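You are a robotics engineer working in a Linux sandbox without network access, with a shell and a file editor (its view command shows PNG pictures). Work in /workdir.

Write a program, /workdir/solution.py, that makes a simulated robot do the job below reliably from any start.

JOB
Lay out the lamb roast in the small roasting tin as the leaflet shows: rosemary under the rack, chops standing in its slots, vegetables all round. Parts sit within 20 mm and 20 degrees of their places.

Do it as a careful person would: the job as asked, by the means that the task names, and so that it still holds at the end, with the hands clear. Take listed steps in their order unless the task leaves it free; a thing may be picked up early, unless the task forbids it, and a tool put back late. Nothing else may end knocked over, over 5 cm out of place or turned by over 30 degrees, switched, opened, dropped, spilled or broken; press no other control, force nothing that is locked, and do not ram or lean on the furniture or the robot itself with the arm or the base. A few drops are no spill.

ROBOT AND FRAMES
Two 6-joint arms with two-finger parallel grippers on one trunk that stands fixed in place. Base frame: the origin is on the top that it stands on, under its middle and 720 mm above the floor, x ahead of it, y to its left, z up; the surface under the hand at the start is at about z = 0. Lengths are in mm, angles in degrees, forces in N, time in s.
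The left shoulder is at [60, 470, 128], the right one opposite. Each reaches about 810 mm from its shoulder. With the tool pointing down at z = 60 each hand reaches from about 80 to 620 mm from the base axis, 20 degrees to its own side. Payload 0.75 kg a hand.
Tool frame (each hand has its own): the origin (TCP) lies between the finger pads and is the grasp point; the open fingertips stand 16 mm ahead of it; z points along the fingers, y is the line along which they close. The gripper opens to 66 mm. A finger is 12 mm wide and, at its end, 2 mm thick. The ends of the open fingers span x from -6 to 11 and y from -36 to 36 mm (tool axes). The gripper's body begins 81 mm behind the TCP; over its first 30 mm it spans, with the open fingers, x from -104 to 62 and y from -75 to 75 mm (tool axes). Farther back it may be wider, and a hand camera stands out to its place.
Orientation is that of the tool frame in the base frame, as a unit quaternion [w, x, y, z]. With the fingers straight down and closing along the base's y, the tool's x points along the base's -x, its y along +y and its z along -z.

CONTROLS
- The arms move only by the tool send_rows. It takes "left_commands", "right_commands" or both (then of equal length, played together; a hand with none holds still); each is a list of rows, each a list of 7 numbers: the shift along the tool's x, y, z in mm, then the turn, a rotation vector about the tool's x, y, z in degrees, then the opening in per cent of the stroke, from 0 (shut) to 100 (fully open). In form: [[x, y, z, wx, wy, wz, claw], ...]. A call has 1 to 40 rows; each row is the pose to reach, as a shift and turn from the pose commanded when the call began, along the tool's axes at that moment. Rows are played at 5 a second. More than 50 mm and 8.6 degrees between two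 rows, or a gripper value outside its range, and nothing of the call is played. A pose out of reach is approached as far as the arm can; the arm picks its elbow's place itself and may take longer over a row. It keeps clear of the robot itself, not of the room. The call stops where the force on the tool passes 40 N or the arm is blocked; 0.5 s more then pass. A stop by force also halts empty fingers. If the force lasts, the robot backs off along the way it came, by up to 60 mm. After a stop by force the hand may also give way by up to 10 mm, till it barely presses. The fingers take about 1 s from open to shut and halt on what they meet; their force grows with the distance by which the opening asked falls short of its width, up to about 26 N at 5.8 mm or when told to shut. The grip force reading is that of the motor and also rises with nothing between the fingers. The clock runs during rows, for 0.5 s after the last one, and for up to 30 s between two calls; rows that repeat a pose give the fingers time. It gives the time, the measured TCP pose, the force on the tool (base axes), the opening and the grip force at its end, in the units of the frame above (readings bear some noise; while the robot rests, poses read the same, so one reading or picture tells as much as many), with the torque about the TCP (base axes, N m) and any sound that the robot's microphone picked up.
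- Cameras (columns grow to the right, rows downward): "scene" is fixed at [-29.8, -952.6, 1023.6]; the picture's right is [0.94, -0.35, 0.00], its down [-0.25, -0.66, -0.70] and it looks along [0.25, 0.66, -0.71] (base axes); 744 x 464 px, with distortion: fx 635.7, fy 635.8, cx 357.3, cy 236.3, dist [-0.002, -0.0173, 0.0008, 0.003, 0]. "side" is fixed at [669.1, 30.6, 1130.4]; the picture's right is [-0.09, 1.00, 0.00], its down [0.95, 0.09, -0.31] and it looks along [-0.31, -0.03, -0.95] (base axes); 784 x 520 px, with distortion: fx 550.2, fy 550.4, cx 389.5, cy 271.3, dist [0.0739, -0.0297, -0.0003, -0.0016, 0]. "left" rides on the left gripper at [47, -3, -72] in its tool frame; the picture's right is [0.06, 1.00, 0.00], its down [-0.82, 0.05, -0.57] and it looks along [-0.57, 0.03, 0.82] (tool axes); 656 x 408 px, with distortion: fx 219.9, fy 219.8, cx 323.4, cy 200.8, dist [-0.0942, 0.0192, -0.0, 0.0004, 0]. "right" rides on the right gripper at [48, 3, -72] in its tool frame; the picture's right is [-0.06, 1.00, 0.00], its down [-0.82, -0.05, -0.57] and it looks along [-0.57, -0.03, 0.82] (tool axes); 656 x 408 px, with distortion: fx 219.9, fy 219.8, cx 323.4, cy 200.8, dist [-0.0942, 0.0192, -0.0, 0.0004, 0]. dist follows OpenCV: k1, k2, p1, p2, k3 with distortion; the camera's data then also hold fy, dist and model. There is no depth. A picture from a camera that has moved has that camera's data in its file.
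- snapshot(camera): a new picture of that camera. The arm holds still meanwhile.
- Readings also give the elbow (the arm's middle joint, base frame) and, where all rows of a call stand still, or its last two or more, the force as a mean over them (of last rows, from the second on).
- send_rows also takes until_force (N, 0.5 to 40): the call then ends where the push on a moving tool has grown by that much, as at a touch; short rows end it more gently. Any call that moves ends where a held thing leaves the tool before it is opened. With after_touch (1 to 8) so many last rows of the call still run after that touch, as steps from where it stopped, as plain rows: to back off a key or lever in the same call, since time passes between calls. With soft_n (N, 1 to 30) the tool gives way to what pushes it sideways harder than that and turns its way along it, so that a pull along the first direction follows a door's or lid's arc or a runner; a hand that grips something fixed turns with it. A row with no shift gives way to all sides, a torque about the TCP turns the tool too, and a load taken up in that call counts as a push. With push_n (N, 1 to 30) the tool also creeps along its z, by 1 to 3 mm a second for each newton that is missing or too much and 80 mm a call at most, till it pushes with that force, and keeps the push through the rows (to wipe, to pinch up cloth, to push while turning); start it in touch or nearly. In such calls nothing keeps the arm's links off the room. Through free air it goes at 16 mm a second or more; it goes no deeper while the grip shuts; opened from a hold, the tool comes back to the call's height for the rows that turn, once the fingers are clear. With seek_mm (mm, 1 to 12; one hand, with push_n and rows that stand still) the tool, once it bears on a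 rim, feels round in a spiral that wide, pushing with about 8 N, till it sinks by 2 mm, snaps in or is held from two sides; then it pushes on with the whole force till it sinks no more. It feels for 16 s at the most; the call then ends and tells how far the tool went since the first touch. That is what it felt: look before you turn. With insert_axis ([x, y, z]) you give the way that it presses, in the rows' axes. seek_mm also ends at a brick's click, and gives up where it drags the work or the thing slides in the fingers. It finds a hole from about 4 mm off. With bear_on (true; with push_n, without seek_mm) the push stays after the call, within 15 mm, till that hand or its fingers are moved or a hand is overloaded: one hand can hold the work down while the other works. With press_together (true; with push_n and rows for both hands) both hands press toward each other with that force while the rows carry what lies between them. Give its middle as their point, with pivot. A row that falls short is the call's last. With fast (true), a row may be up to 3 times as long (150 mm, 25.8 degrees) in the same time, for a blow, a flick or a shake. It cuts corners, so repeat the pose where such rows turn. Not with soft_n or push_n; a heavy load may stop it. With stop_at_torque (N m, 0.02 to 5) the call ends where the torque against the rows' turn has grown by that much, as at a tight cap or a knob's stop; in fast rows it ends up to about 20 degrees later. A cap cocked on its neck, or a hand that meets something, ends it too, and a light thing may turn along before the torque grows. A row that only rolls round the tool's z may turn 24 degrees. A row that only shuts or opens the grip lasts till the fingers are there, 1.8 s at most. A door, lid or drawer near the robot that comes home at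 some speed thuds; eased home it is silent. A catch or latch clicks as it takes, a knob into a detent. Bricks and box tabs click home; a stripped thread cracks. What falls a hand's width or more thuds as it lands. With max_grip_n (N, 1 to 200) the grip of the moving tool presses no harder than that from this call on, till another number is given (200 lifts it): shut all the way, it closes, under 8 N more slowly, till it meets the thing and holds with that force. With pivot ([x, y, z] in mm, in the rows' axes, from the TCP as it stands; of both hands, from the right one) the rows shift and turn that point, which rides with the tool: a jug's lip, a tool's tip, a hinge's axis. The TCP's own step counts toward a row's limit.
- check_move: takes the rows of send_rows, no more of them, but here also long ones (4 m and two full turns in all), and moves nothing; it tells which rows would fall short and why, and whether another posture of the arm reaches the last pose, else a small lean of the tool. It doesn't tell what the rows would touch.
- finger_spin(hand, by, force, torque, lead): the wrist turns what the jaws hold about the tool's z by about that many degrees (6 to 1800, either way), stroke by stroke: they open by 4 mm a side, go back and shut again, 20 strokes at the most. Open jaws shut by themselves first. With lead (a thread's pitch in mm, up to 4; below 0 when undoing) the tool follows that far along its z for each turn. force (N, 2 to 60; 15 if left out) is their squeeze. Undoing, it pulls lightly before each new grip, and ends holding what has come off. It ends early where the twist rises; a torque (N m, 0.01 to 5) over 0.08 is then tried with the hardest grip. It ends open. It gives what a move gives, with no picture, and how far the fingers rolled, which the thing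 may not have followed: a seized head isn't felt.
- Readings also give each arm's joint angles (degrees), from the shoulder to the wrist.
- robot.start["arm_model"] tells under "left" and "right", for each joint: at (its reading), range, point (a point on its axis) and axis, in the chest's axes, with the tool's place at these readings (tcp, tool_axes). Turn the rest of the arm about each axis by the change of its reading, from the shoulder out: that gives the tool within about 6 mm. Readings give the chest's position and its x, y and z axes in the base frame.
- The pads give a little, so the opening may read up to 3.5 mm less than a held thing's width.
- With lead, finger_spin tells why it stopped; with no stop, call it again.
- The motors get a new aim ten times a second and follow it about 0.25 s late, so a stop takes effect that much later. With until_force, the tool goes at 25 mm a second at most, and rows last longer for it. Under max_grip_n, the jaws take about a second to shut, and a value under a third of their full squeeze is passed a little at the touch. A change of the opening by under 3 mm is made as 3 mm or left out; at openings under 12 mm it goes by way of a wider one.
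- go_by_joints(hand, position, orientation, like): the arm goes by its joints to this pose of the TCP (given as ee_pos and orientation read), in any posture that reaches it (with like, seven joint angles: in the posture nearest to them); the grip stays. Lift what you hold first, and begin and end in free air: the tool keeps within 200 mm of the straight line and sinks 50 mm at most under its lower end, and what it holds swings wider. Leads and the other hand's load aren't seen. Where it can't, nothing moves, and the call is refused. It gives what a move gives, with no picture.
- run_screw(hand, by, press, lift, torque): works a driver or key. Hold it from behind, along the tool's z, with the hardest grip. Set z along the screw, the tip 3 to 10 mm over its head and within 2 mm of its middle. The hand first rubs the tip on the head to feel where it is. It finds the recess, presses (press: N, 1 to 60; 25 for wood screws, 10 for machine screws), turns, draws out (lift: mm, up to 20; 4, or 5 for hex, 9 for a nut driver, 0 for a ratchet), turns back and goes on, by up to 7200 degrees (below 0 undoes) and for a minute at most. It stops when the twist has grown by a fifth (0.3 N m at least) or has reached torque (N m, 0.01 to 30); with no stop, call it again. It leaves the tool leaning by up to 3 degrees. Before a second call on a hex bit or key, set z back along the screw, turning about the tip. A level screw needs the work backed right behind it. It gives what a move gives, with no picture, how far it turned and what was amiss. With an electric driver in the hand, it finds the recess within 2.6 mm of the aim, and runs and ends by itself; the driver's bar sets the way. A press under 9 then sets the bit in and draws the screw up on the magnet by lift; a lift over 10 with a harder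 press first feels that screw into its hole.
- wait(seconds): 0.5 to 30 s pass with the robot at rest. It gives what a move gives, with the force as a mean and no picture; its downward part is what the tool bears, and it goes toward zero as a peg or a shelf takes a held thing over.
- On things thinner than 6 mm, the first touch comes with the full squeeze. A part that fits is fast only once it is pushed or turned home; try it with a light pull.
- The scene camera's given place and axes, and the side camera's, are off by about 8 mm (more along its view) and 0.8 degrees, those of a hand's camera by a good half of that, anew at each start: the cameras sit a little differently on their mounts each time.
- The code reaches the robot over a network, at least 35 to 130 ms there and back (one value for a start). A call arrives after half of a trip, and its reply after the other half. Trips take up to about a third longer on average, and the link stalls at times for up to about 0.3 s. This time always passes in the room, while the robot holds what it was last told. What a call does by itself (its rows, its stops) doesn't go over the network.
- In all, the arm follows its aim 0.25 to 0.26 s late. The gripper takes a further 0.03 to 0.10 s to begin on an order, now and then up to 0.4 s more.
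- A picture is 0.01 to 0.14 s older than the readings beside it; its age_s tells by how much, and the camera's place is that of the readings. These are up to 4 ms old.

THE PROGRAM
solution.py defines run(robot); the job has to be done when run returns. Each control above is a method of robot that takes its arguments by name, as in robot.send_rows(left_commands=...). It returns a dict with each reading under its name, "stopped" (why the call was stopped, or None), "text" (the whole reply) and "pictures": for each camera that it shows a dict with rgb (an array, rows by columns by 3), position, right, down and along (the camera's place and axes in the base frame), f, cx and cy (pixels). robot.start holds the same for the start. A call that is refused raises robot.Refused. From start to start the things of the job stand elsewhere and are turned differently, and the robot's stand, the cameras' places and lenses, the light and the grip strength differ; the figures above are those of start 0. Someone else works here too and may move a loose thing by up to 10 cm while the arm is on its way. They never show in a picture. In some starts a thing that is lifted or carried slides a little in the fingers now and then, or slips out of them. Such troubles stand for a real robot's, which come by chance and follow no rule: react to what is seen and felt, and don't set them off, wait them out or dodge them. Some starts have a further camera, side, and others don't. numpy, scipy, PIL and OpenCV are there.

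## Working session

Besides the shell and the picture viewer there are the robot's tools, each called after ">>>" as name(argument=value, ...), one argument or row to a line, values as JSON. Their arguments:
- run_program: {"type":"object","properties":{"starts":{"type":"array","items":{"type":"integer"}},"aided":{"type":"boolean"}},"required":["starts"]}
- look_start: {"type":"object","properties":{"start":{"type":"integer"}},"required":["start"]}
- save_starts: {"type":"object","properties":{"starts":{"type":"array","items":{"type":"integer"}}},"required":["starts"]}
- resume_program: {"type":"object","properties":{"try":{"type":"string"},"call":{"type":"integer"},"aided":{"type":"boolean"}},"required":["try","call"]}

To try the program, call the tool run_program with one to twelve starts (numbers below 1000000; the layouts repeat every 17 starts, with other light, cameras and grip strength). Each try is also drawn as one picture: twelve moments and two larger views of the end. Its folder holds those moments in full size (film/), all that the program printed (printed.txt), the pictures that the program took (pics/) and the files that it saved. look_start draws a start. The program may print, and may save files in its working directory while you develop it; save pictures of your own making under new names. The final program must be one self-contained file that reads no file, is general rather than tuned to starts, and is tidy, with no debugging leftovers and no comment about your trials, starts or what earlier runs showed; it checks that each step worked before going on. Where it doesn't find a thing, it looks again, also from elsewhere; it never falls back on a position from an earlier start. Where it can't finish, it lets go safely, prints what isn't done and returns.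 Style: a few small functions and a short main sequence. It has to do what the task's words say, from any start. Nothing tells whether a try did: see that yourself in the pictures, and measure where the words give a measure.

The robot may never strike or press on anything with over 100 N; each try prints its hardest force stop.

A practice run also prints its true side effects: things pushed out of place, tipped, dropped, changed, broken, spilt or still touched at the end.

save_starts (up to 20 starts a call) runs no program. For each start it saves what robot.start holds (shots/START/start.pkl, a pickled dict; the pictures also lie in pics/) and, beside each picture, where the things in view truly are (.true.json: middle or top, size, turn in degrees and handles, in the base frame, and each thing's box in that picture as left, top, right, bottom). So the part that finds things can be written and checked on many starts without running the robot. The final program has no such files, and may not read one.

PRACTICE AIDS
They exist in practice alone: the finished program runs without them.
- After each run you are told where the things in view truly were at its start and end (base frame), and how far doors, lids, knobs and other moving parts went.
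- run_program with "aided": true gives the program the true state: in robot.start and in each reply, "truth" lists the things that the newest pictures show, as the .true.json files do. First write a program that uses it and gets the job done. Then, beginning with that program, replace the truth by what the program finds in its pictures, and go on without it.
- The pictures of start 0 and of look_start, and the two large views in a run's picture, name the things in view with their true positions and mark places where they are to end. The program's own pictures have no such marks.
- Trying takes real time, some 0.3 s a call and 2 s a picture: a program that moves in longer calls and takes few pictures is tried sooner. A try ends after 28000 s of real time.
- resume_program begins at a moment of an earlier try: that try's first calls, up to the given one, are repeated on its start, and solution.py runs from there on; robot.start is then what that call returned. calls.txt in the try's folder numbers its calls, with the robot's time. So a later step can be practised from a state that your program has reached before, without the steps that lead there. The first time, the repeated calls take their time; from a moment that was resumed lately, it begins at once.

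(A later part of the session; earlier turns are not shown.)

View /workdir/view/ends025.png

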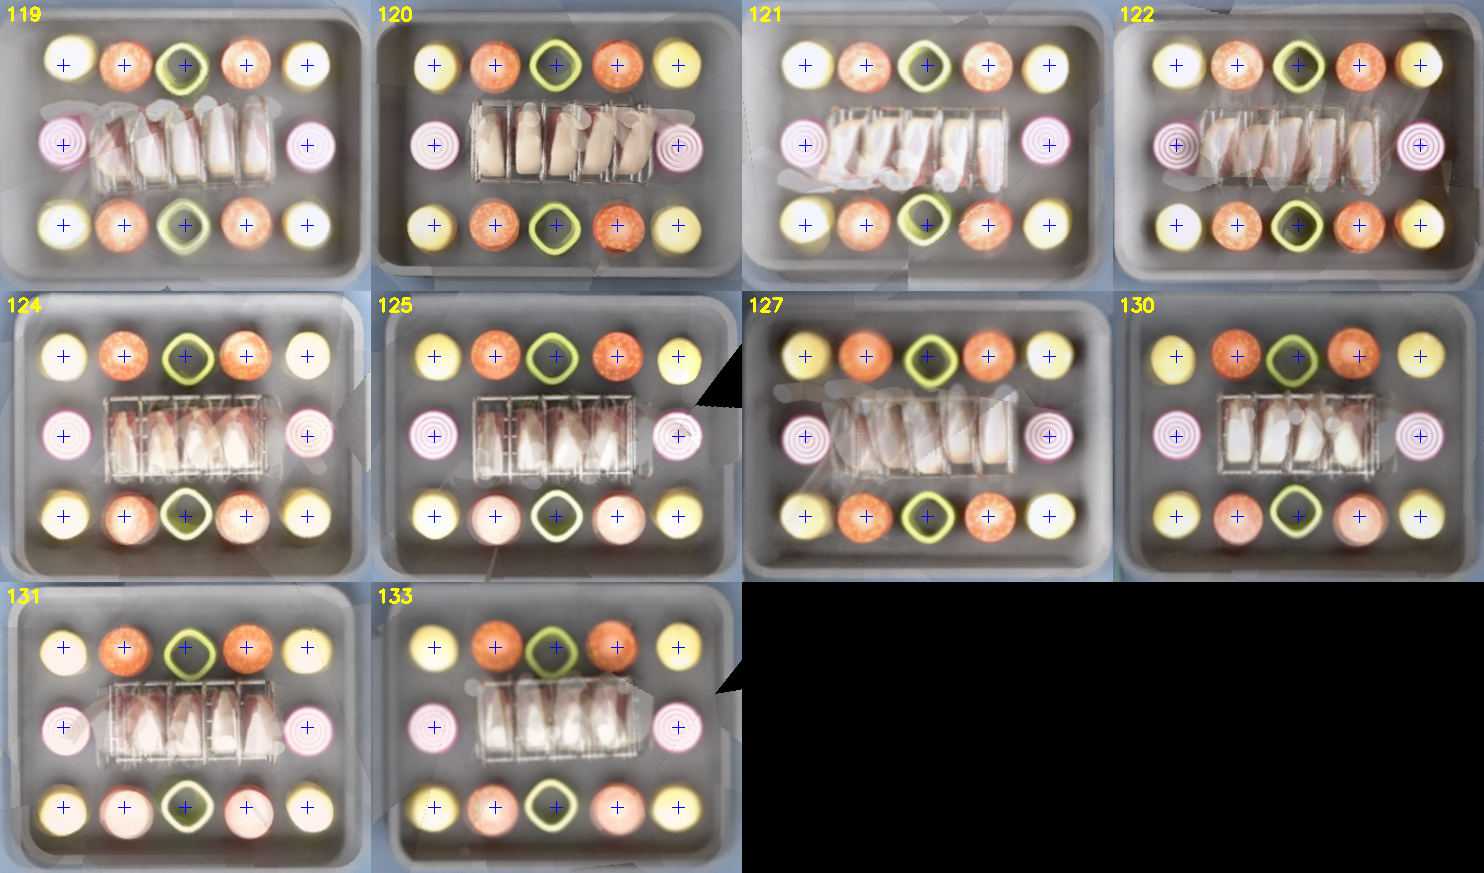

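View /workdir/runs/025_start133/film.png

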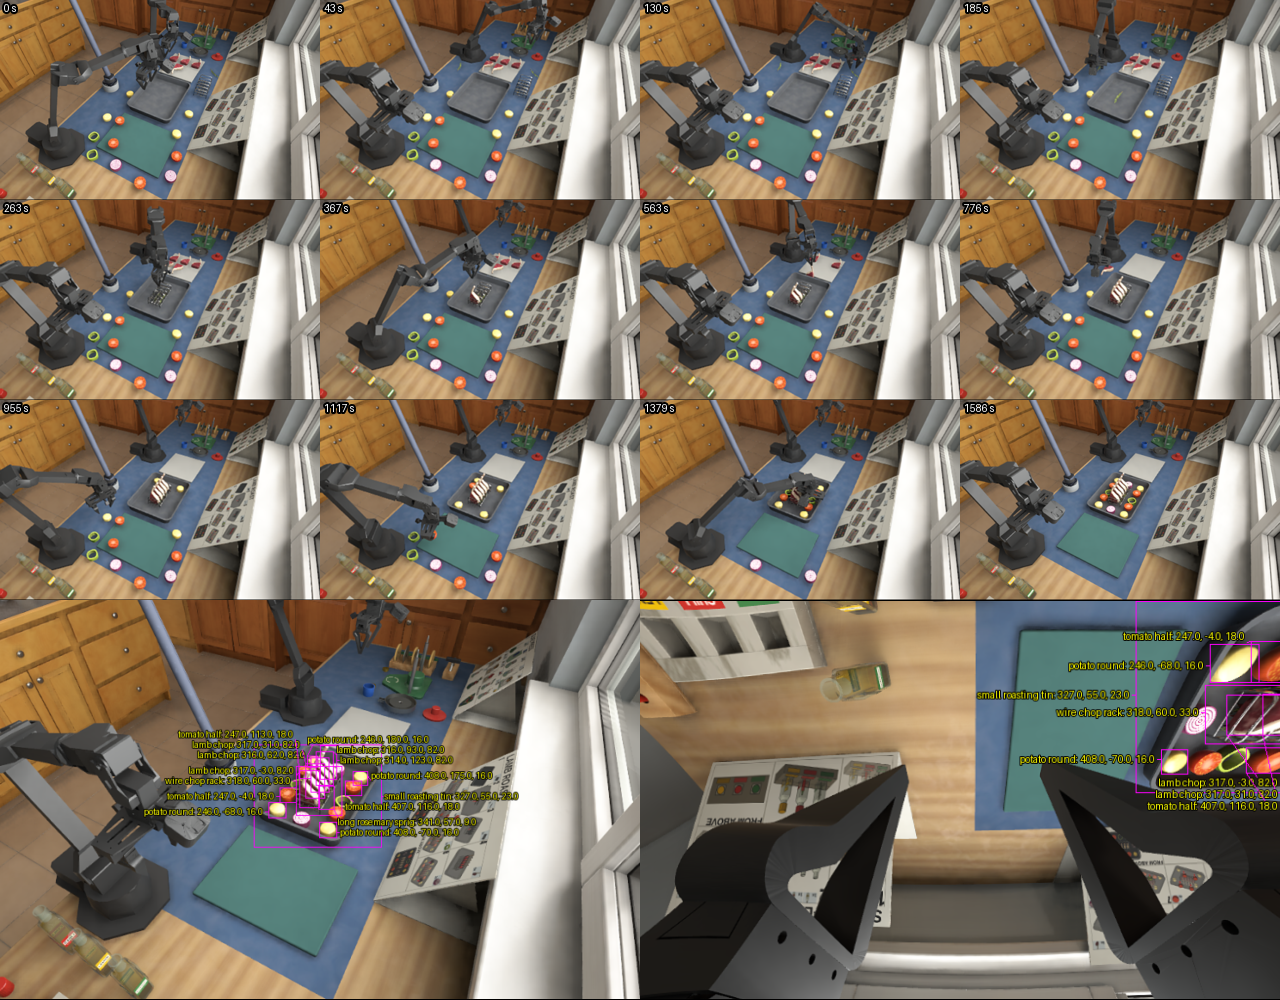

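```bash
cd /workdir; cat > /tmp/m.py <<'E'
import numpy as np
D={
119:((254,62,0),[(253,87,-174),(256,46,-180)],(257,60,-177),[(321,62,-177),(259,60,-177),(289,62,-177),(193,58,-177),(228,58,-176)]),
120:((299,-13,178),[(296,-31,-5),(298,2,-2)],(299,-16,177),[(269,-13,-2),(328,-16,-1),(238,-12,-2),(298,-13,-2),(360,-15,-3)]),
121:((223,-222,180),[(218,-208,0),(220,-241,-1)],(220,-224,180),[(156,-225,1),(218,-224,-2),(186,-223,0),(253,-225,1),(284,-225,0)]),
122:((298,-58,3),[(294,-42,3),(298,-81,5)],(295,-59,3),[(263,-67,3),(325,-58,3),(233,-62,5),(359,-59,4),(293,-58,3)]),
124:((342,59,-91),[(358,60,-91),(315,60,-89)],(342,61,-90),[(340,125,-89),(341,94,-88),(341,62,-90),(345,-1,-88),(345,32,-90)]),
125:((340,60,-90),[(357,61,-90),(308,59,-81)],(340,60,91),[(337,124,-89),(340,91,-90),(339,61,-88),(341,30,-89),(345,-4,-92)]),
127:((382,-83,-3),[(375,-101,-3),(383,-68,-3)],(378,-81,-2),[(315,-80,-3),(438,-81,-3),(347,-82,-1),(407,-81,-2),(376,-74,-2)]),
130:((312,49,-96),[(290,53,-94),(327,50,-95)],(310,50,84),[(314,115,-95),(302,-10,-95),(313,83,-96),(307,51,-95),(306,20,-95)]),
131:((338,-26,-90),[(308,-21,-80),(360,-24,-90)],(332,-21,91),[(333,42,-93),(333,-19,-90),(330,12,-90),(331,-85,-89),(331,-52,-89)]),
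133:((327,55,-90),[(305,55,-84),(341,57,-89)],(318,60,92),[(314,123,-85),(316,62,-88),(316,93,-87),(317,-3,-91),(317,31,-87)])}
w=lambda a:(a+180)%360-180
for s,(t,sp,r,ch) in D.items():
    yaw=t[2] if abs(w(t[2]-ch[0][2]))<90 else t[2]+180
    c,n=np.cos(np.radians(yaw)),np.sin(np.radians(yaw))
    L=lambda p:(round(c*(p[0]-t[0])+n*(p[1]-t[1])),round(-n*(p[0]-t[0])+c*(p[1]-t[1])),round(w(p[2]-yaw)))
    S=sorted(map(L,sp),key=lambda p:p[1]);C=sorted(map(L,ch))
    print(s,'sprigs',S,'rack',L(r)[:2],'chop worst',max(round(np.hypot(p[0]-x,p[1])) for p,x in zip(C,(-62,-31,0,31,62))))
E
python /tmp/m.py
```

```text
119 sprigs [(1, -25, 6), (-2, 16, 0)] rack (-3, 2) chop worst 6
120 sprigs [(-2, -18, -3), (-2, 15, 0)] rack (0, -3) chop worst 3
121 sprigs [(-3, -19, -1), (-5, 14, 0)] rack (-3, -2) chop worst 6
122 sprigs [(-1, -23, 2), (-3, 16, 0)] rack (-3, -1) chop worst 8
124 sprigs [(-1, -27, 2), (-1, 16, 0)] rack (-2, 0) chop worst 5
125 sprigs [(1, -32, 9), (-1, 17, 0)] rack (0, 0) chop worst 5
127 sprigs [(-6, -18, 0), (0, 15, 0)] rack (-4, 2) chop worst 11
130 sprigs [(-2, -22, 2), (-3, 15, 1)] rack (-1, -2) chop worst 6
131 sprigs [(-5, -30, 10), (-2, 22, 0)] rack (-5, -6) chop worst 11
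133 sprigs [(0, -22, 6), (-2, 14, 1)] rack (-5, -9) chop worst 14
```

```bash
cd /workdir; sed -n 1140,1322p solution.py; grep -n "SPRIG\b" solution.py
```

```text
# ---------------------------------------------------------------- moving the parts

def descend(arm, pose, short):
    """Come down in small steps to a touch, or to so much short of a pose. Returns the miss; sideways counts double."""
    for height in 53, 44, 35, 26, 17, 10, 6, 3, 0, -3, -6:
        if (arm.pose - pose)[Z, 3] < short or arm.feel(lifted(arm, pose, height)):
            break
    miss = length((arm.pose - pose)[:3, 3] * [2, 2, 1])
    if arm.load > TOUCH:
        ease(arm)
    return miss


def ease(arm):
    """Take the hand's weight off what it has touched."""
    for _ in range(4):
        if arm.load > TOUCH / 2:
            arm.send([step_between(arm.pose, above(arm.pose, 2.5))] * 2)


def rise(arm, height):
    arm.swing(*(lifted(arm, arm.pose, share * height) - LAG for share in (0.3, 0.6, 1)), stride=20)


def take(table, move):
    """Pick a part up, once two views agree on where it is. Returns the tool's pose in the part's frame."""
    arm, part = move.arm, move.part
    views = [table.look_at(arm, part, move.take)]
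    table.confirm(part, views)
    table.travel(arm, lifted(arm, part.pose @ move.take, HOVER))
    table.confirm(part, views + [arm.look()], max(0.7 * part.belief, part.kind.sure))
    arm.opening, aim = part.kind.opening, part.pose @ move.take
    short, leeway = (-1, 20) if part.kind is SPRIG else (2.5, 13)
    if descend(arm, aim, short) > leeway:
        table.parts.remove(part)
        raise Setback(f"the fingers did not get round the {part.kind.name}", aim)
    arm.grip(0, part.kind.force)
    for _ in range(4):
        if arm.gap > part.kind.width:
            arm.send([step_between(arm.pose, above(arm.pose, 3))] * 6)
    arm.holds = arm.holds and arm.gap <= part.kind.width
    if not arm.holds:
        raise Setback(f"the fingers did not close on the {part.kind.name}", aim)
    part.pose = shift(*step_between(aim, arm.pose)[Y] * aim[:3, Y]) @ part.pose
    return np.linalg.inv(part.pose) @ arm.pose


def carry(table, move, grasp, target):
    """Bring the held part over a target. Returns the target, in the rack as the camera sees it below."""
    arm, part = move.arm, move.part
    rise(arm, HOVER)
    for height in LOOKOUT, HOVER:
        if not arm.holds:
            raise Setback(f"the {part.kind.name} slipped", arm.pose)
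        part.pose = arm.pose @ np.linalg.inv(grasp)
        if height == LOOKOUT:
            table.travel(arm, lifted(arm, target @ grasp, height), part)
        else:
            arm.swing(lifted(arm, target @ grasp, height), stride=20)
        part.pose = arm.pose @ np.linalg.inv(grasp)
        if table.is_slot(part, target):
            rack = table.all(RACK)[0]
            slot = np.linalg.inv(rack.pose) @ target
            table.confirm(rack, [arm.look()], 0.4, part)
            target = rack.pose @ slot
    return target


def put(table, move, grasp, target):
    """Set the held part down at a target and let go. A chop that lands on a wire is tried a little aside."""
    arm, part = move.arm, move.part
    target = carry(table, move, grasp, target)
    upright = target[Z, Z] > 0.7
    short = -3 if upright and not part.kind.convex else 1.5
    miss = descend(arm, target @ grasp, short)
    for aside in 3.5, -3.5, 7, -7:
        if miss > 15 and arm.holds and table.is_slot(part, target):
            rise(arm, 20)
            miss = descend(arm, target @ shift(aside) @ grasp, short)
    if miss > 15:
        raise Setback(f"the {part.kind.name} did not get down to its place", target @ grasp)
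    arm.grip(part.kind.release)
    part.pose = target
    if upright and part.kind.upright:
        part.kind = part.kind.upright


def withdraw(table, move):
    """Lift the hand clear. What it still holds is first lowered to a touch, and has to be found anew."""
    arm = move.arm
    if not arm.opening:
        table.parts.remove(move.part)
        for _ in range(30):
            if not arm.holds or arm.load > TOUCH or arm.feel(lifted(arm, arm.pose, -8)):
                break
        arm.grip(move.part.kind.release)
    try:
        if arm.opening < STROKE:
            rise(arm, HOVER + 10)
    finally:
        arm.opening = STROKE


def transfer(table, move):
    """Move one part and check it. If it cannot be put where it is meant to go, it is put back."""
    arm, part = move.arm, move.part
    table.newest = None if lies_over(part, table.tin) else part
    try:
        grasp, origin = take(table, move), part.pose
        try:
            put(table, move, grasp, move.target @ move.put @ np.linalg.inv(move.take))
        except Setback:
            if arm.holds:
                put(table, move, grasp, origin)
            raise
    finally:
        withdraw(table, move)
    table.doubted.clear()
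    if lies_over(part, table.tin):
        views = [table.look_at(arm, part, grasp)]
        table.confirm(table.tin, views, 0.3)
        table.confirm(part, views, 0.85 * part.kind.sure)


def next_move(table, places):
    """The easiest move toward the first open place. A part that is astray in the tin goes first, to the nearest one."""
    place, parts = places[0], table.loose(places[0].kind)
    astray = [(part, other) for part in parts if lies_over(part, table.tin)
              for other in places if other.kind is place.kind]
    if astray:
        part, place = min(astray, key=lambda pair: length(pair[0].middle - table.goal(pair[1])[:3, 3]))
        parts = [part]
    parts = [part for part in parts if part.kind is STANDING_CHOP] or parts
    move = min((plan_move(table.arms, table.room(part), part, table.goal(place)) for part in parts),
               key=lambda move: move.cost)
    if move.cost > HOPELESS:
        raise Setback(f"no hand can get at the {move.part.kind.name}", shift(*move.part.middle))
    return move


def lay_out(table):
    """Fill the places in their order, till a look at the whole tin shows them all filled or there is no way on."""
    searches = setbacks = 0
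    for _ in range(80):
        places = table.work_left()
        try:
            if not places:
                table.newest = None
                table.look_round(table.tin.middle)
                if not table.work_left():
                    return
            elif table.loose(places[0].kind):
                transfer(table, next_move(table, places))
                searches = 0
            elif searches < 3:
                table.look_round()
                searches += 1
            else:
                return
        except Setback as setback:
            print(f"Looking again: {setback.args[0]}")
            setbacks += 1
            table.shunned.append(setback.args[1])
            table.look_round(setback.args[1][:3, 3])
            if setbacks > 15:
                return


def run(robot):
    arms = [Arm(robot, side) for side in SHOULDER]
    try:
        table = find_table(arms)
    except Setback as setback:
        print(f"Nothing is done: {setback.args[0]}")
        return
    lay_out(table)
    for arm in arms:
        with suppress(Setback):
            table.travel(arm, PARK)
    undone = [place.kind.name for place in table.open_places()]
    print(f"Not in place: {', '.join(undone)}" if undone else "The roast is laid out.")
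390:TIN, RACK, SPRIG = tin_kind(), rack_kind(), sprig_kind()
397:FAMILIES = [TIN], [CHOP, TURNED_CHOP], [PEPPER, ONION, TOMATO, POTATO], [SPRIG], [RACK]
598:    if kind is SPRIG:
640:        others = [] if part.kind in (TIN, RACK) else [other for other in parts if other.kind not in (TIN, RACK, SPRIG)]
956:LAYOUT = ([Place(SPRIG, FLOOR @ shift(0, y)) for y in (-14, 16)] + [Place(RACK, FLOOR)]
1108:            if part.kind is SPRIG and self.in_rack(part):
1174:    short, leeway = (-1, 20) if part.kind is SPRIG else (2.5, 13)
```

```bash
cd /workdir/dev; cat tr.py; for s in 100 101 102 106 109 110 112 115; do echo == $s; python tr.py 022_start$s 2>&1 | grep -i -E "sprig|rack" | head -24; done
```

```text
# python tr.py run first last name-filter : changes of the truth and tool poses by call
import pickle,sys
log=pickle.load(open(f'/workdir/runs/{sys.argv[1]}/log.pkl','rb'));a,b=int(sys.argv[2]),int(sys.argv[3]);old=set()
for k,(n,kw,o) in enumerate(log):
    cur={(t['name'].split()[-1][:4],*[int(c) for c in t['centre']],int(t['yaw']),t.get('tilt')) for t in o.get('truth',[]) if any(w in t['name'] for w in sys.argv[4:])}
    new=cur-old;old|=cur
    if a<=k<=b and (new or (o.get('stopped') and 'as was asked' not in o['stopped'])):
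        s=[x[:-9] for x in kw if x.endswith('_commands')]
        print(k,*((s[0][0],[round(x) for x in o[s[0]+'_ee_pos']],o[s[0]+'_finger_gap']) if s else ()),*sorted(new),(o.get('stopped') or '')[15:70].replace('hand): the force on the tool changed by as much as w',''))
== 100
== 101
== 102
== 106
== 109
== 110
== 112
== 115
```

```bash
cd /workdir; grep -n "def sprig_kind" -A32 solution.py; grep -n "^class Kind" -A40 solution.py; sed -n 1005,1032p solution.py
```

```text
355:def sprig_kind():
356-    stalk = line([(-55, 4, 4), (-35, -1, 4), (-5, -6, 4), (25, -2, 4), (52, 6, 4)])
357-    stem, leafy = stalk[:4], stalk[5:]
358-    needles = [np.stack([leafy[:, 0] + [0, 5 * side, 1], leafy[:, 1] @ turn(Z, -15 * side)[:3, :3]], 1)
359-               for side in (-1, 1)]
360-    green, body, round_it = (np.concatenate([leafy[:, 0] + [0, y, z] for y in (-width, width)])
361-                             for width, z in ((3.5, 1), (8, 4), (16, 0)))
362-    plain = np.concatenate([round_it] + [stem[:2, 0], [(60, 8, 4), (63, 9, 4)]] * 4)
363-    over, back = shift(0, -6, 9) @ turn(X, 180), shift(17, -6) @ turn(Z, 180)
364-    grasps = np.concatenate([grasps_at(shift(x, 0, 1), 16, (0, 180), range(-50, 51, 5)) for x in (0, -20, 22)])
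365-    return Kind("sprig", 2, np.concatenate([stem] * 3 + needles), np.r_[stalk[:, 0] * [1, 1, 0], body],
366-                colouring(green, plain), hue=(80, 30, 0.08), share=1, least=0.1, level=5, symmetry=1, hover=25,
367-                lookalikes=[over, back, back @ over], flips=[over],
368-                grasps=grasps, opening=44, width=26, release=32, force=4)
369-
370-
371-def vegetable_kind(name, count, hue, share, rings, inner=None):
372-    """A round piece from its rings, bottom to top; or a hollow, squarish one with an inner rim."""
373-    body, top = np.concatenate(rings)[:, 0], rings[-1]
374-    height = top[0, 0, Z]
375-    tilts = [shift(z=height / 2) @ turn(Z, way) @ turn(Y, 40) @ turn(Z, -way) @ shift(z=-height / 2)
376-             for way in range(0, 360, 72)]
377-    if inner is None:
378-        edges, coloured, symmetry, ways = top, body[::3] * [.92, .92, 1], 24, [0]
379-    else:
380-        edges, coloured, symmetry, ways = np.r_[top, inner], top[:, 0] * [.88, .88, 1], 4, [0, 45]
381-    return Kind(name, count, edges, body, colouring(coloured),
382-                hue=hue, share=share, least=0.48, level=height, symmetry=symmetry, convex=True, lookalikes=tilts,
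383-                grasps=grasps_at(shift(z=height / 2 + 2), 7, ways, range(-45, 46, 5)), opening=64, width=55, release=57)
384-
385-
386-def circles(*profile):
387-    return [ring(radius, radius, radius, z, 6) for radius, z in profile]
271:class Kind:
272-    """A kind of part, in a frame under its middle as it is to stand."""
273-    name: str
274-    count: int
275-    edges: np.ndarray                   # sharp edges and wires, as from line()
276-    body: np.ndarray                    # points on its surface
277-    coloured: np.ndarray                # as from colouring()
278-    hue: tuple                          # its hue, by how much that may differ, its least saturation; or None
279-    share: float                        # how much of it shows that hue at the least
280-    least: float                        # the least match of its outline that counts as having found it
281-    level: float                        # height of its clearest outline as it lies
282-    symmetry: int                       # equal turns about z that leave it looking the same
283-    convex: bool = False                # known by its silhouette too
284-    rest: np.ndarray = field(default_factory=shift)                 # how it lies on a flat top
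285-    upright: object = None              # the kind that it becomes when it is stood up
286-    lookalikes: list = field(default_factory=list)                  # other poses that it is taken for
287-    flips: list = field(default_factory=list)                       # other ways up that do as well
288-    grasps: np.ndarray = None           # tool poses on it
289-    opening: float = 66                 # finger gap to come down with
290-    width: float = 66                   # the widest finger gap that means a proper hold
291-    release: float = 66                 # finger gap to let go with
292-    force: float = 5.5
293-    play: float = 4                     # by how much it may be turned from what is expected
294-    sure: float = 0.8                   # the belief that close views have to give
295-    leeway: float = 11                  # set down farther off than this (mm or degrees), it is set down again
296-    hover: float = 35                   # height from which the hand has to come straight down
297-
298-    @property
299-    def turns(self):
300-        return np.array([*turn(Z, np.arange(self.symmetry) * 360 / self.symmetry), *self.flips])
301-
302-
303-def tin_kind():
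304-    edges = np.r_[ring(177, 137, 35, 44, 10), ring(167.7, 127.7, 26, 45, 10)]
305-    walls = [ring(160 + k, 120 + k, 18 + k, z) for k, z in ((0, 4), (2, 14), (4, 24), (6, 34), (8, 44), (17, 44))]
306-    return Kind("tin", 1, edges, np.concatenate(walls)[:, 0], colouring(edges[:, 0]),
307-                hue=None, share=0.1, least=0.45, level=45, symmetry=2, play=1)
308-
309-
310-def rack_kind():
311-    arch = [(-38, 22), (-38, 50), (-32, 56), (32, 56), (38, 50), (38, 22)]

    def room(self, without=None):
        return Room([part for part in self.parts if part is not without], self.bare, self.visited, self.shunned)

    def goal(self, place):
        if place.kind is STANDING_CHOP and self.all(RACK):
            return nearest_turn(RACK, self.all(RACK)[0].pose, self.tin.pose) @ place.pose
        return self.tin.pose @ place.pose

    def place_of(self, part):
        """The place at which a part sits, or None."""
        def miss(place):
            goal = self.goal(place)
            step = step_between(goal, nearest_turn(part.kind, part.pose, goal))
            return length(step[:3]), length(step[3:])

        place = min((place for place in LAYOUT if place.kind is part.kind), key=miss, default=None)
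        return place if place and max(miss(place)) < (part.kind.leeway if part is self.newest else TOLERANCE) else None

    def open_places(self):
        filled = [self.place_of(part) for part in self.parts]
        return [place for place in LAYOUT if place not in filled]

    def work_left(self):
        """The open places that can still be filled: a rack with chops in it has to stay where it is."""
        loaded = not all(map(self.empty_rack, self.all(RACK)))
        return [place for place in self.open_places() if place.kind is not RACK or not loaded]
```

```bash
cd /workdir/dev; for s in 100 101 102 106 109 110 112 115; do echo == $s; python tr.py 022_start$s 0 1200 sprig tin rack 2>&1 | python -c "
import sys
L=sys.stdin.read().splitlines()
print('\n'.join(l[:150] for l in L[:34]))"; done 2>&1 | cut -c1-140 | head -220
```

```text
== 100
0 ('rack', 509, 278, 29, -124, 0) ('spri', 355, 168, 17, -89, 0) ('spri', 589, 130, 5, 156, 0) ('tin', 340, -90, 23, -90, 0) 
67 l [353, 188, 28] 19.7 ('spri', 353, 169, 17, -92, 0) 
68 l [353, 188, 93] 19.7 ('spri', 352, 169, 81, -92, 0) 
69 l [328, -73, 149] 19.7 ('spri', 330, -91, 138, -90, 7) 
70 l [324, -73, 85] 19.7 ('spri', 326, -89, 73, -90, 1) 
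71 l [323, -72, 76] 19.7 ('spri', 325, -89, 63, -90, 0) 
72 l [324, -70, 59] 19.7 ('spri', 326, -86, 46, -90, 1) 
73 l [326, -71, 55] 19.7 ('spri', 328, -88, 42, -90, 0) 
74 l [325, -71, 40] 19.7 ('spri', 327, -88, 27, -90, 0) 
75 l [325, -72, 38] 19.7 ('spri', 328, -89, 25, -90, 0) 
76 l [323, -72, 29] 19.7 ('spri', 325, -89, 16, -90, 0) 
77 l [322, -71, 21] 19.7 ('spri', 324, -88, 9, -90, 0) 
78 l [324, -71, 22] 19.7 ('spri', 326, -87, 9, -90, 0) 
79 l [324, -72, 22] 19.7 ('spri', 327, -89, 9, -90, 0) 
81 l [325, -73, 21] 19.7 ('spri', 327, -89, 9, -90, 1) 
105 l [566, 136, 19] 19.7 ('spri', 588, 130, 6, 155, 0) 
106 l [568, 134, 83] 19.7 ('spri', 589, 128, 70, 155, 2) 
107 l [152, -1, 149] 19.7 ('spri', 140, -11, 135, 45, 3) 
108 l [155, 1, 83] 19.7 ('spri', 141, -9, 69, 45, 1) 
109 l [153, 1, 70] 19.7 ('spri', 140, -9, 57, 45, 0) 
110 l [154, 1, 62] 19.7 ('spri', 141, -10, 48, 45, 1) 
111 l [154, 0, 53] 19.7 ('spri', 141, -10, 40, 45, 1) 
112 l [153, 0, 44] 19.7 ('spri', 141, -10, 30, 45, 1) 
113 l [152, 2, 34] 19.7 ('spri', 139, -8, 20, 45, 1) 
114 l [153, 0, 29] 19.7 ('spri', 140, -10, 16, 45, 1) 
115 l [153, 0, 24] 19.7 ('spri', 140, -10, 10, 45, 1) 
116 l [152, 0, 20] 19.7 ('spri', 139, -10, 7, 45, 0) 
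117 l [152, 0, 18] 19.7 ('spri', 140, -11, 5, 45, 1) 
118 l [152, 0, 18] 19.9 ('spri', 140, -11, 5, 45, 0) 
122 l [152, 0, 18] 19.9 ('spri', 139, -10, 5, 45, 0) 
139 r [148, -6, 14] 19.4 ('spri', 140, -10, 5, 46, 0) 
140 r [146, -4, 78] 20.2 ('spri', 139, -8, 68, 47, 0) 
141 r [358, -94, 139] 20.2 ('spri', 357, -83, 128, -90, 2) 
142 r [362, -92, 94] 20.2 ('spri', 361, -81, 83, -90, 1) 
== 101
0 ('rack', 592, 355, 29, -15, 0) ('spri', 363, 266, 17, 85, 0) ('spri', 515, 85, 5, 69, 0) ('tin', 303, -14, 23, 84, 0) 
64 l [357, 253, 29] 21.4 ('spri', 358, 265, 17, 87, 1) 
65 l [358, 253, 95] 19.5 ('spri', 360, 265, 82, 86, 1) 
66 l [288, 2, 155] 19.5 ('spri', 290, -6, 141, -96, 2) 
67 l [287, 0, 93] 19.5 ('spri', 289, -8, 80, -96, 1) 
68 l [287, 0, 76] 19.5 ('spri', 289, -7, 63, -96, 1) 
69 l [287, 0, 69] 19.5 ('spri', 289, -7, 56, -96, 1) 
70 l [286, 1, 59] 19.5 ('spri', 288, -6, 46, -96, 1) 
71 l [287, 0, 50] 19.5 ('spri', 288, -7, 37, -96, 1) 
72 l [286, 1, 40] 19.5 ('spri', 288, -6, 27, -96, 1) 
73 l [287, 0, 34] 19.5 ('spri', 289, -7, 21, -96, 1) 
74 l [287, 0, 30] 19.5 ('spri', 289, -7, 17, -96, 1) 
75 l [287, 1, 27] 19.5 ('spri', 289, -6, 13, -96, 1) 
76 l [287, 2, 25] 19.5 ('spri', 289, -5, 11, -96, 1) 
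77 l [287, 0, 22] 19.5 ('spri', 289, -6, 9, -96, 1) 
78 l [287, 0, 22] 19.9 ('spri', 289, -7, 9, -96, 0) 
81 l [287, 0, 22] 19.5 ('spri', 289, -6, 9, -96, 0) 
104 l [515, 90, 17] 21.4 ('spri', 514, 85, 5, 69, 0) 
105 l [517, 89, 93] 21.2 ('spri', 515, 84, 80, 69, 2) 
106 l [315, -22, 127] 21.2 ('spri', 318, -12, 114, -96, 1) 
107 l [314, -22, 86] 21.2 ('spri', 317, -12, 73, -96, 1) 
108 l [313, -21, 73] 21.2 ('spri', 316, -11, 60, -96, 0) 
109 l [316, -22, 71] 21.2 ('spri', 319, -13, 58, -96, 1) 
110 l [316, -24, 65] 21.2 ('spri', 320, -14, 51, -96, 1) 
111 l [316, -22, 47] 21.2 ('spri', 320, -12, 34, -96, 0) 
112 l [314, -21, 36] 21.2 ('spri', 318, -12, 23, -96, 1) 
113 l [314, -21, 29] 21.2 ('spri', 317, -11, 17, -96, 1) 
114 l [315, -24, 27] 21.2 ('spri', 319, -14, 14, -96, 1) 
115 l [314, -23, 22] 21.2 ('spri', 318, -13, 9, -96, 1) 
116 l [314, -22, 22] 21.2 ('spri', 318, -12, 9, -95, 1) 
117 l [314, -22, 22] 21.2 ('spri', 318, -12, 9, -96, 0) 
118 l [316, -24, 22] 21.6 ('spri', 319, -14, 9, -96, 0) 
123 l [316, -24, 22] 32.3 ('spri', 284, -5, 9, -96, 0) 
140 l [590, 354, 102] 34.6 ('rack', 591, 356, 86, -15, 0) 
== 102
0 ('rack', 588, 428, 29, 168, 0) ('spri', 511, 57, 5, -77, 0) ('spri', 533, 291, 5, -33, 0) ('tin', 254, 62, 23, 0, 0) 
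67 l [521, 302, 19] 21.4 ('spri', 535, 293, 5, -33, 0) 
68 l [522, 301, 84] 21.2 ('spri', 537, 293, 69, -33, 0) 
69 l [270, 69, 142] 21.2 ('spri', 260, 72, 125, -179, 2) 
70 l [266, 70, 100] 21.2 ('spri', 255, 73, 84, 180, 1) 
71 l [268, 71, 76] 21.2 ('spri', 257, 74, 60, -179, 0) 
72 l [268, 71, 66] 21.2 ('spri', 256, 74, 50, -179, 1) 
73 l [268, 71, 58] 21.2 ('spri', 257, 74, 43, -179, 1) 
74 l [269, 72, 49] 21.2 ('spri', 257, 75, 33, -179, 1) 
75 l [268, 72, 38] 21.2 ('spri', 256, 75, 22, -180, 1) 
76 l [269, 70, 35] 21.2 ('spri', 257, 74, 19, -180, 0) 
77 l [268, 71, 29] 21.2 ('spri', 256, 74, 13, -179, 1) 
78 l [268, 72, 26] 21.2 ('spri', 256, 75, 10, -180, 1) 
79 l [268, 71, 24] 21.4 ('spri', 256, 74, 9, -179, 0) 
83 l [267, 72, 23] 21.2 ('spri', 255, 75, 9, -179, 1) 
84 l [268, 73, 23] 32.0 ('spri', 255, 75, 9, -179, 0) ('tin', 255, 61, 23, 0, 0) 
103 l [513, 56, 21] 22.1 ('spri', 514, 57, 5, -78, 0) 
104 l [514, 56, 93] 20.7 ('spri', 515, 56, 76, -77, 1) 
105 l [253, 39, 138] 20.7 ('spri', 257, 43, 122, -180, 1) 
106 l [252, 39, 99] 20.7 ('spri', 255, 43, 83, 180, 1) 
107 l [254, 40, 74] 20.7 ('spri', 257, 44, 58, -180, 1) 
108 l [254, 41, 66] 20.7 ('spri', 257, 45, 50, -179, 0) 
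109 l [254, 40, 56] 20.7 ('spri', 257, 44, 40, -179, 1) 
110 l [254, 40, 48] 20.7 ('spri', 257, 45, 32, -180, 1) 
111 l [255, 40, 39] 20.7 ('spri', 258, 45, 23, -180, 0) 
112 l [254, 41, 30] 20.7 ('spri', 257, 45, 15, -180, 1) 
113 l [254, 41, 28] 20.7 ('spri', 257, 45, 12, -180, 1) 
114 l [254, 40, 24] 20.7 ('spri', 257, 44, 9, -180, 0) 
117 l [254, 40, 24] 20.7 ('spri', 257, 45, 9, -180, 0) 
118 l [254, 42, 24] 31.5 ('spri', 254, 84, 9, -176, 0) 
136 l [590, 428, 37] 32.7 ('rack', 589, 428, 29, 168, 0) 
137 l [590, 428, 94] 32.7 ('rack', 590, 428, 86, 169, 0) 
138 l [249, 55, 159] 32.7 ('rack', 255, 59, 149, 180, 3) 
139 l [251, 54, 122] 32.7 ('rack', 256, 58, 112, -179, 2) 
== 106
0 ('rack', 556, 376, 29, 102, 0) ('spri', 386, 368, 17, -84, 0) ('spri', 440, 374, 17, -84, 0) ('tin', 337, 73, 23, -91, 0) 
66 l [437, 395, 28] 21.2 ('spri', 439, 374, 17, -85, 0) 
67 l [438, 393, 94] 21.1 ('spri', 440, 373, 83, -85, 0) 
68 l [325, 99, 141] 21.1 ('spri', 326, 77, 129, -90, 1) 
69 l [326, 94, 90] 21.1 ('spri', 326, 72, 78, -90, 1) 
70 l [322, 97, 71] 21.1 ('spri', 322, 75, 59, -90, 0) 
71 l [323, 96, 64] 21.1 ('spri', 323, 74, 52, -90, 0) 
72 l [324, 97, 53] 21.1 ('spri', 324, 75, 41, -89, 0) 
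73 l [324, 97, 46] 21.1 ('spri', 324, 75, 33, -90, 0) 
74 l [322, 96, 36] 21.1 ('spri', 322, 75, 24, -90, 0) 
75 l [323, 96, 29] 21.1 ('spri', 323, 74, 17, -90, 0) 
76 l [324, 98, 26] 21.1 ('spri', 324, 76, 14, -90, 0) 
77 l [324, 98, 21] 21.1 ('spri', 324, 77, 9, -90, 0) 
78 l [325, 97, 21] 21.1 ('spri', 324, 75, 9, -90, 0) 
80 l [325, 98, 21] 21.1 ('spri', 324, 76, 9, -90, 0) 
102 l [387, 368, 30] 21.2 ('spri', 387, 368, 17, -85, 0) 
103 l [388, 368, 95] 21.2 ('spri', 388, 369, 82, -85, 0) 
104 l [354, 73, 149] 21.2 ('spri', 354, 73, 135, -91, 2) 
105 l [356, 74, 90] 21.2 ('spri', 355, 73, 77, -91, 1) 
106 l [354, 74, 75] 21.2 ('spri', 354, 73, 62, -91, 0) 
107 l [353, 76, 66] 21.2 ('spri', 352, 75, 52, -90, 0) 
108 l [355, 74, 56] 21.2 ('spri', 354, 74, 43, -90, 0) 
109 l [356, 73, 49] 21.2 ('spri', 356, 72, 36, -91, 0) 
110 l [355, 75, 37] 21.2 ('spri', 354, 74, 24, -91, 0) 
111 l [355, 74, 32] 21.2 ('spri', 354, 74, 19, -90, 0) 
112 l [353, 74, 28] 21.2 ('spri', 352, 73, 15, -90, 0) 
113 l [352, 75, 23] 21.2 ('spri', 352, 74, 9, -91, 0) 
114 l [353, 74, 22] 21.1 ('spri', 323, 76, 9, -89, 0) 
115 l [355, 73, 22] 20.2 ('spri', 354, 72, 9, -91, 0) 
118 l [355, 73, 22] 32.2 ('spri', 317, 75, 9, -90, 0) 
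134 l [555, 376, 44] 34.7 ('rack', 555, 376, 29, 103, 0) 
135 l [556, 374, 103] 34.7 ('rack', 556, 374, 88, 103, 0) 
136 l [336, 72, 165] 34.7 ('rack', 336, 72, 150, -90, 2) 
137 l [338, 73, 130] 34.7 ('rack', 337, 72, 116, -91, 0) 
== 109
0 ('rack', 602, 180, 29, 25, 0) ('spri', 399, 143, 17, -88, 0) ('spri', 534, -229, 5, 84, 0) ('tin', 353, -130, 23, -85, 0) 
66 l [396, 150, 26] 21.5 ('spri', 397, 143, 17, -90, 0) 
67 l [395, 149, 89] 21.4 ('spri', 396, 142, 80, -90, 1) 
68 l [340, -123, 147] 21.4 ('spri', 341, -129, 138, -85, 4) 
69 l [338, -122, 81] 21.4 ('spri', 338, -129, 72, -85, 1) 
70 l [338, -122, 70] 21.4 ('spri', 339, -129, 61, -85, 1) 
71 l [337, -121, 61] 21.4 ('spri', 338, -128, 52, -85, 0) 
72 l [338, -121, 51] 21.4 ('spri', 339, -127, 41, -85, 0) 
73 l [338, -121, 42] 21.4 ('spri', 339, -127, 33, -86, 1) 
74 l [338, -121, 34] 21.4 ('spri', 339, -127, 25, -85, 1) 
75 l [339, -120, 26] 21.4 ('spri', 340, -127, 16, -85, 0) 
76 l [338, -120, 19] 21.4 ('spri', 339, -127, 10, -85, 0) 
77 l [338, -120, 18] 21.4 ('spri', 339, -127, 9, -85, 0) 
79 l [339, -123, 18] 21.4 ('spri', 340, -130, 9, -85, 0) 
80 l [339, -124, 18] 21.4 ('spri', 340, -131, 9, -86, 0) 
83 l [338, -124, 18] 20.6 ('spri', 339, -130, 9, -85, 0) 
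109 r [533, -198, 15] 21.4 ('spri', 530, -229, 5, 84, 0) 
110 r [536, -196, 83] 21.4 ('spri', 533, -227, 70, 84, 2) 
111 r [159, -173, 136] 21.4 ('spri', 130, -171, 122, -5, 2) 
112 r [155, -170, 87] 21.4 ('spri', 126, -169, 73, -5, 1) 
113 r [157, -171, 69] 21.4 ('spri', 128, -170, 57, -5, 1) 
114 r [157, -172, 60] 21.4 ('spri', 127, -171, 47, -5, 0) 
115 r [158, -172, 51] 21.4 ('spri', 128, -171, 38, -5, 0) 
116 r [158, -171, 43] 21.4 ('spri', 128, -170, 30, -5, 0) 
117 r [159, -172, 33] 21.4 ('spri', 129, -170, 20, -5, 1) 
118 r [158, -172, 26] 21.4 ('spri', 128, -171, 13, -5, 0) 
119 r [158, -172, 22] 21.4 ('spri', 128, -171, 9, -5, 0) 
120 r [158, -171, 19] 21.4 ('spri', 128, -170, 6, -5, 0) 
121 r [157, -171, 17] 21.5 ('spri', 127, -170, 5, -5, 0) 
123 r [157, -173, 18] 20.6 ('spri', 127, -172, 5, -5, 0) 
142 r [128, -172, 18] 20.4 ('spri', 127, -173, 5, -6, 1) 
143 r [128, -168, 86] 20.3 ('spri', 127, -169, 73, -6, 0) 
144 r [368, -128, 145] 20.3 ('spri', 369, -126, 132, -85, 1) 
145 r [370, -127, 89] 20.3 ('spri', 371, -125, 76, -85, 1) 
== 110
0 ('rack', 552, 277, 29, 109, 0) ('spri', 379, 103, 5, -162, 0) ('spri', 417, 198, 17, -174, 0) ('tin', 383, -82, 23, -3, 0) 
67 l [404, 114, 20] 21.1 ('spri', 378, 102, 5, -160, 0) 
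68 l [402, 113, 83] 20.7 ('spri', 376, 101, 67, -161, 0) 
69 l [356, -94, 157] 20.7 ('spri', 381, -102, 145, -3, 7) 
70 l [357, -92, 92] 20.7 ('spri', 381, -98, 77, -2, 1) 
71 l [359, -89, 75] 20.7 ('spri', 382, -95, 60, -2, 0) 
72 l [358, -87, 51] 20.7 ('spri', 381, -93, 35, -2, 1) 
73 l [359, -88, 53] 20.7 ('spri', 382, -94, 38, -2, 1) 
74 l [360, -89, 50] 20.7 ('spri', 382, -95, 35, -2, 0) 
75 l [360, -90, 46] 20.7 ('spri', 383, -96, 31, -2, 1) 
76 l [360, -92, 44] 20.7 ('spri', 382, -98, 29, -2, 1) 
77 l [358, -91, 32] 20.7 ('spri', 380, -97, 17, -3, 1) 
78 l [358, -89, 24] 20.7 ('spri', 380, -95, 9, -3, 0) 
79 l [358, -90, 24] 20.7 ('spri', 381, -96, 9, -2, 0) 
81 l [359, -92, 24] 20.7 ('spri', 382, -98, 9, -3, 0) 
86 l [358, -93, 24] 31.2 ('tin', 383, -81, 23, -3, 0) 
107 l [424, 201, 30] 19.5 ('spri', 417, 198, 17, -175, 0) 
108 l [426, 201, 97] 20.3 ('spri', 419, 197, 83, -175, 0) 
109 l [380, -66, 147] 20.3 ('spri', 384, -73, 136, -3, 8) 
110 l [382, -61, 89] 20.3 ('spri', 385, -67, 77, -3, 2) 
111 l [381, -61, 69] 20.3 ('spri', 384, -66, 57, -3, 1) 
112 l [380, -59, 55] 20.3 ('spri', 383, -65, 43, -3, 0) 
113 l [380, -60, 55] 20.3 ('spri', 383, -65, 42, -3, 0) 
114 l [381, -62, 42] 20.3 ('spri', 384, -67, 30, -3, 1) 
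115 l [381, -60, 31] 20.3 ('spri', 384, -65, 18, -3, 0) 
117 l [382, -62, 29] 20.3 ('spri', 385, -68, 17, -3, 1) 
118 l [381, -60, 21] 20.3 ('spri', 384, -65, 9, -2, 0) 
119 l [382, -61, 21] 20.3 ('spri', 385, -66, 9, -3, 0) 
123 l [382, -59, 21] 32.0 ('spri', 382, -99, 9, -3, 0) 
139 l [552, 278, 43] 34.7 ('rack', 552, 276, 29, 109, 0) 
140 l [551, 278, 101] 34.7 ('rack', 551, 276, 87, 109, 0) 
141 l [384, -76, 179] 34.7 ('rack', 384, -85, 162, -3, 14) 
142 l [384, -75, 115] 34.7 ('rack', 383, -83, 97, -3, 9) 
143 l [386, -77, 104] 34.7 ('rack', 384, -85, 87, -3, 8) 
== 112
0 ('rack', 598, 338, 29, -48, 0) ('spri', 77, 253, 5, 63, 0) ('spri', 445, 251, 17, -87, 0) ('tin', 336, -57, 23, -91, 0) 
67 l [441, 271, 29] 20.9 ('spri', 442, 251, 17, -89, 0) 
68 l [441, 271, 95] 20.9 ('spri', 443, 251, 82, -89, 0) 
69 l [324, -39, 151] 20.9 ('spri', 326, -60, 136, -91, 4) 
70 l [321, -33, 76] 20.9 ('spri', 323, -53, 60, -91, 1) 
71 l [320, -34, 71] 20.9 ('spri', 322, -54, 55, -91, 1) 
72 l [321, -35, 64] 20.9 ('spri', 323, -55, 48, -91, 0) 
73 l [321, -35, 60] 20.9 ('spri', 324, -56, 44, -91, 0) 
74 l [321, -36, 53] 20.9 ('spri', 323, -56, 38, -91, 1) 
```

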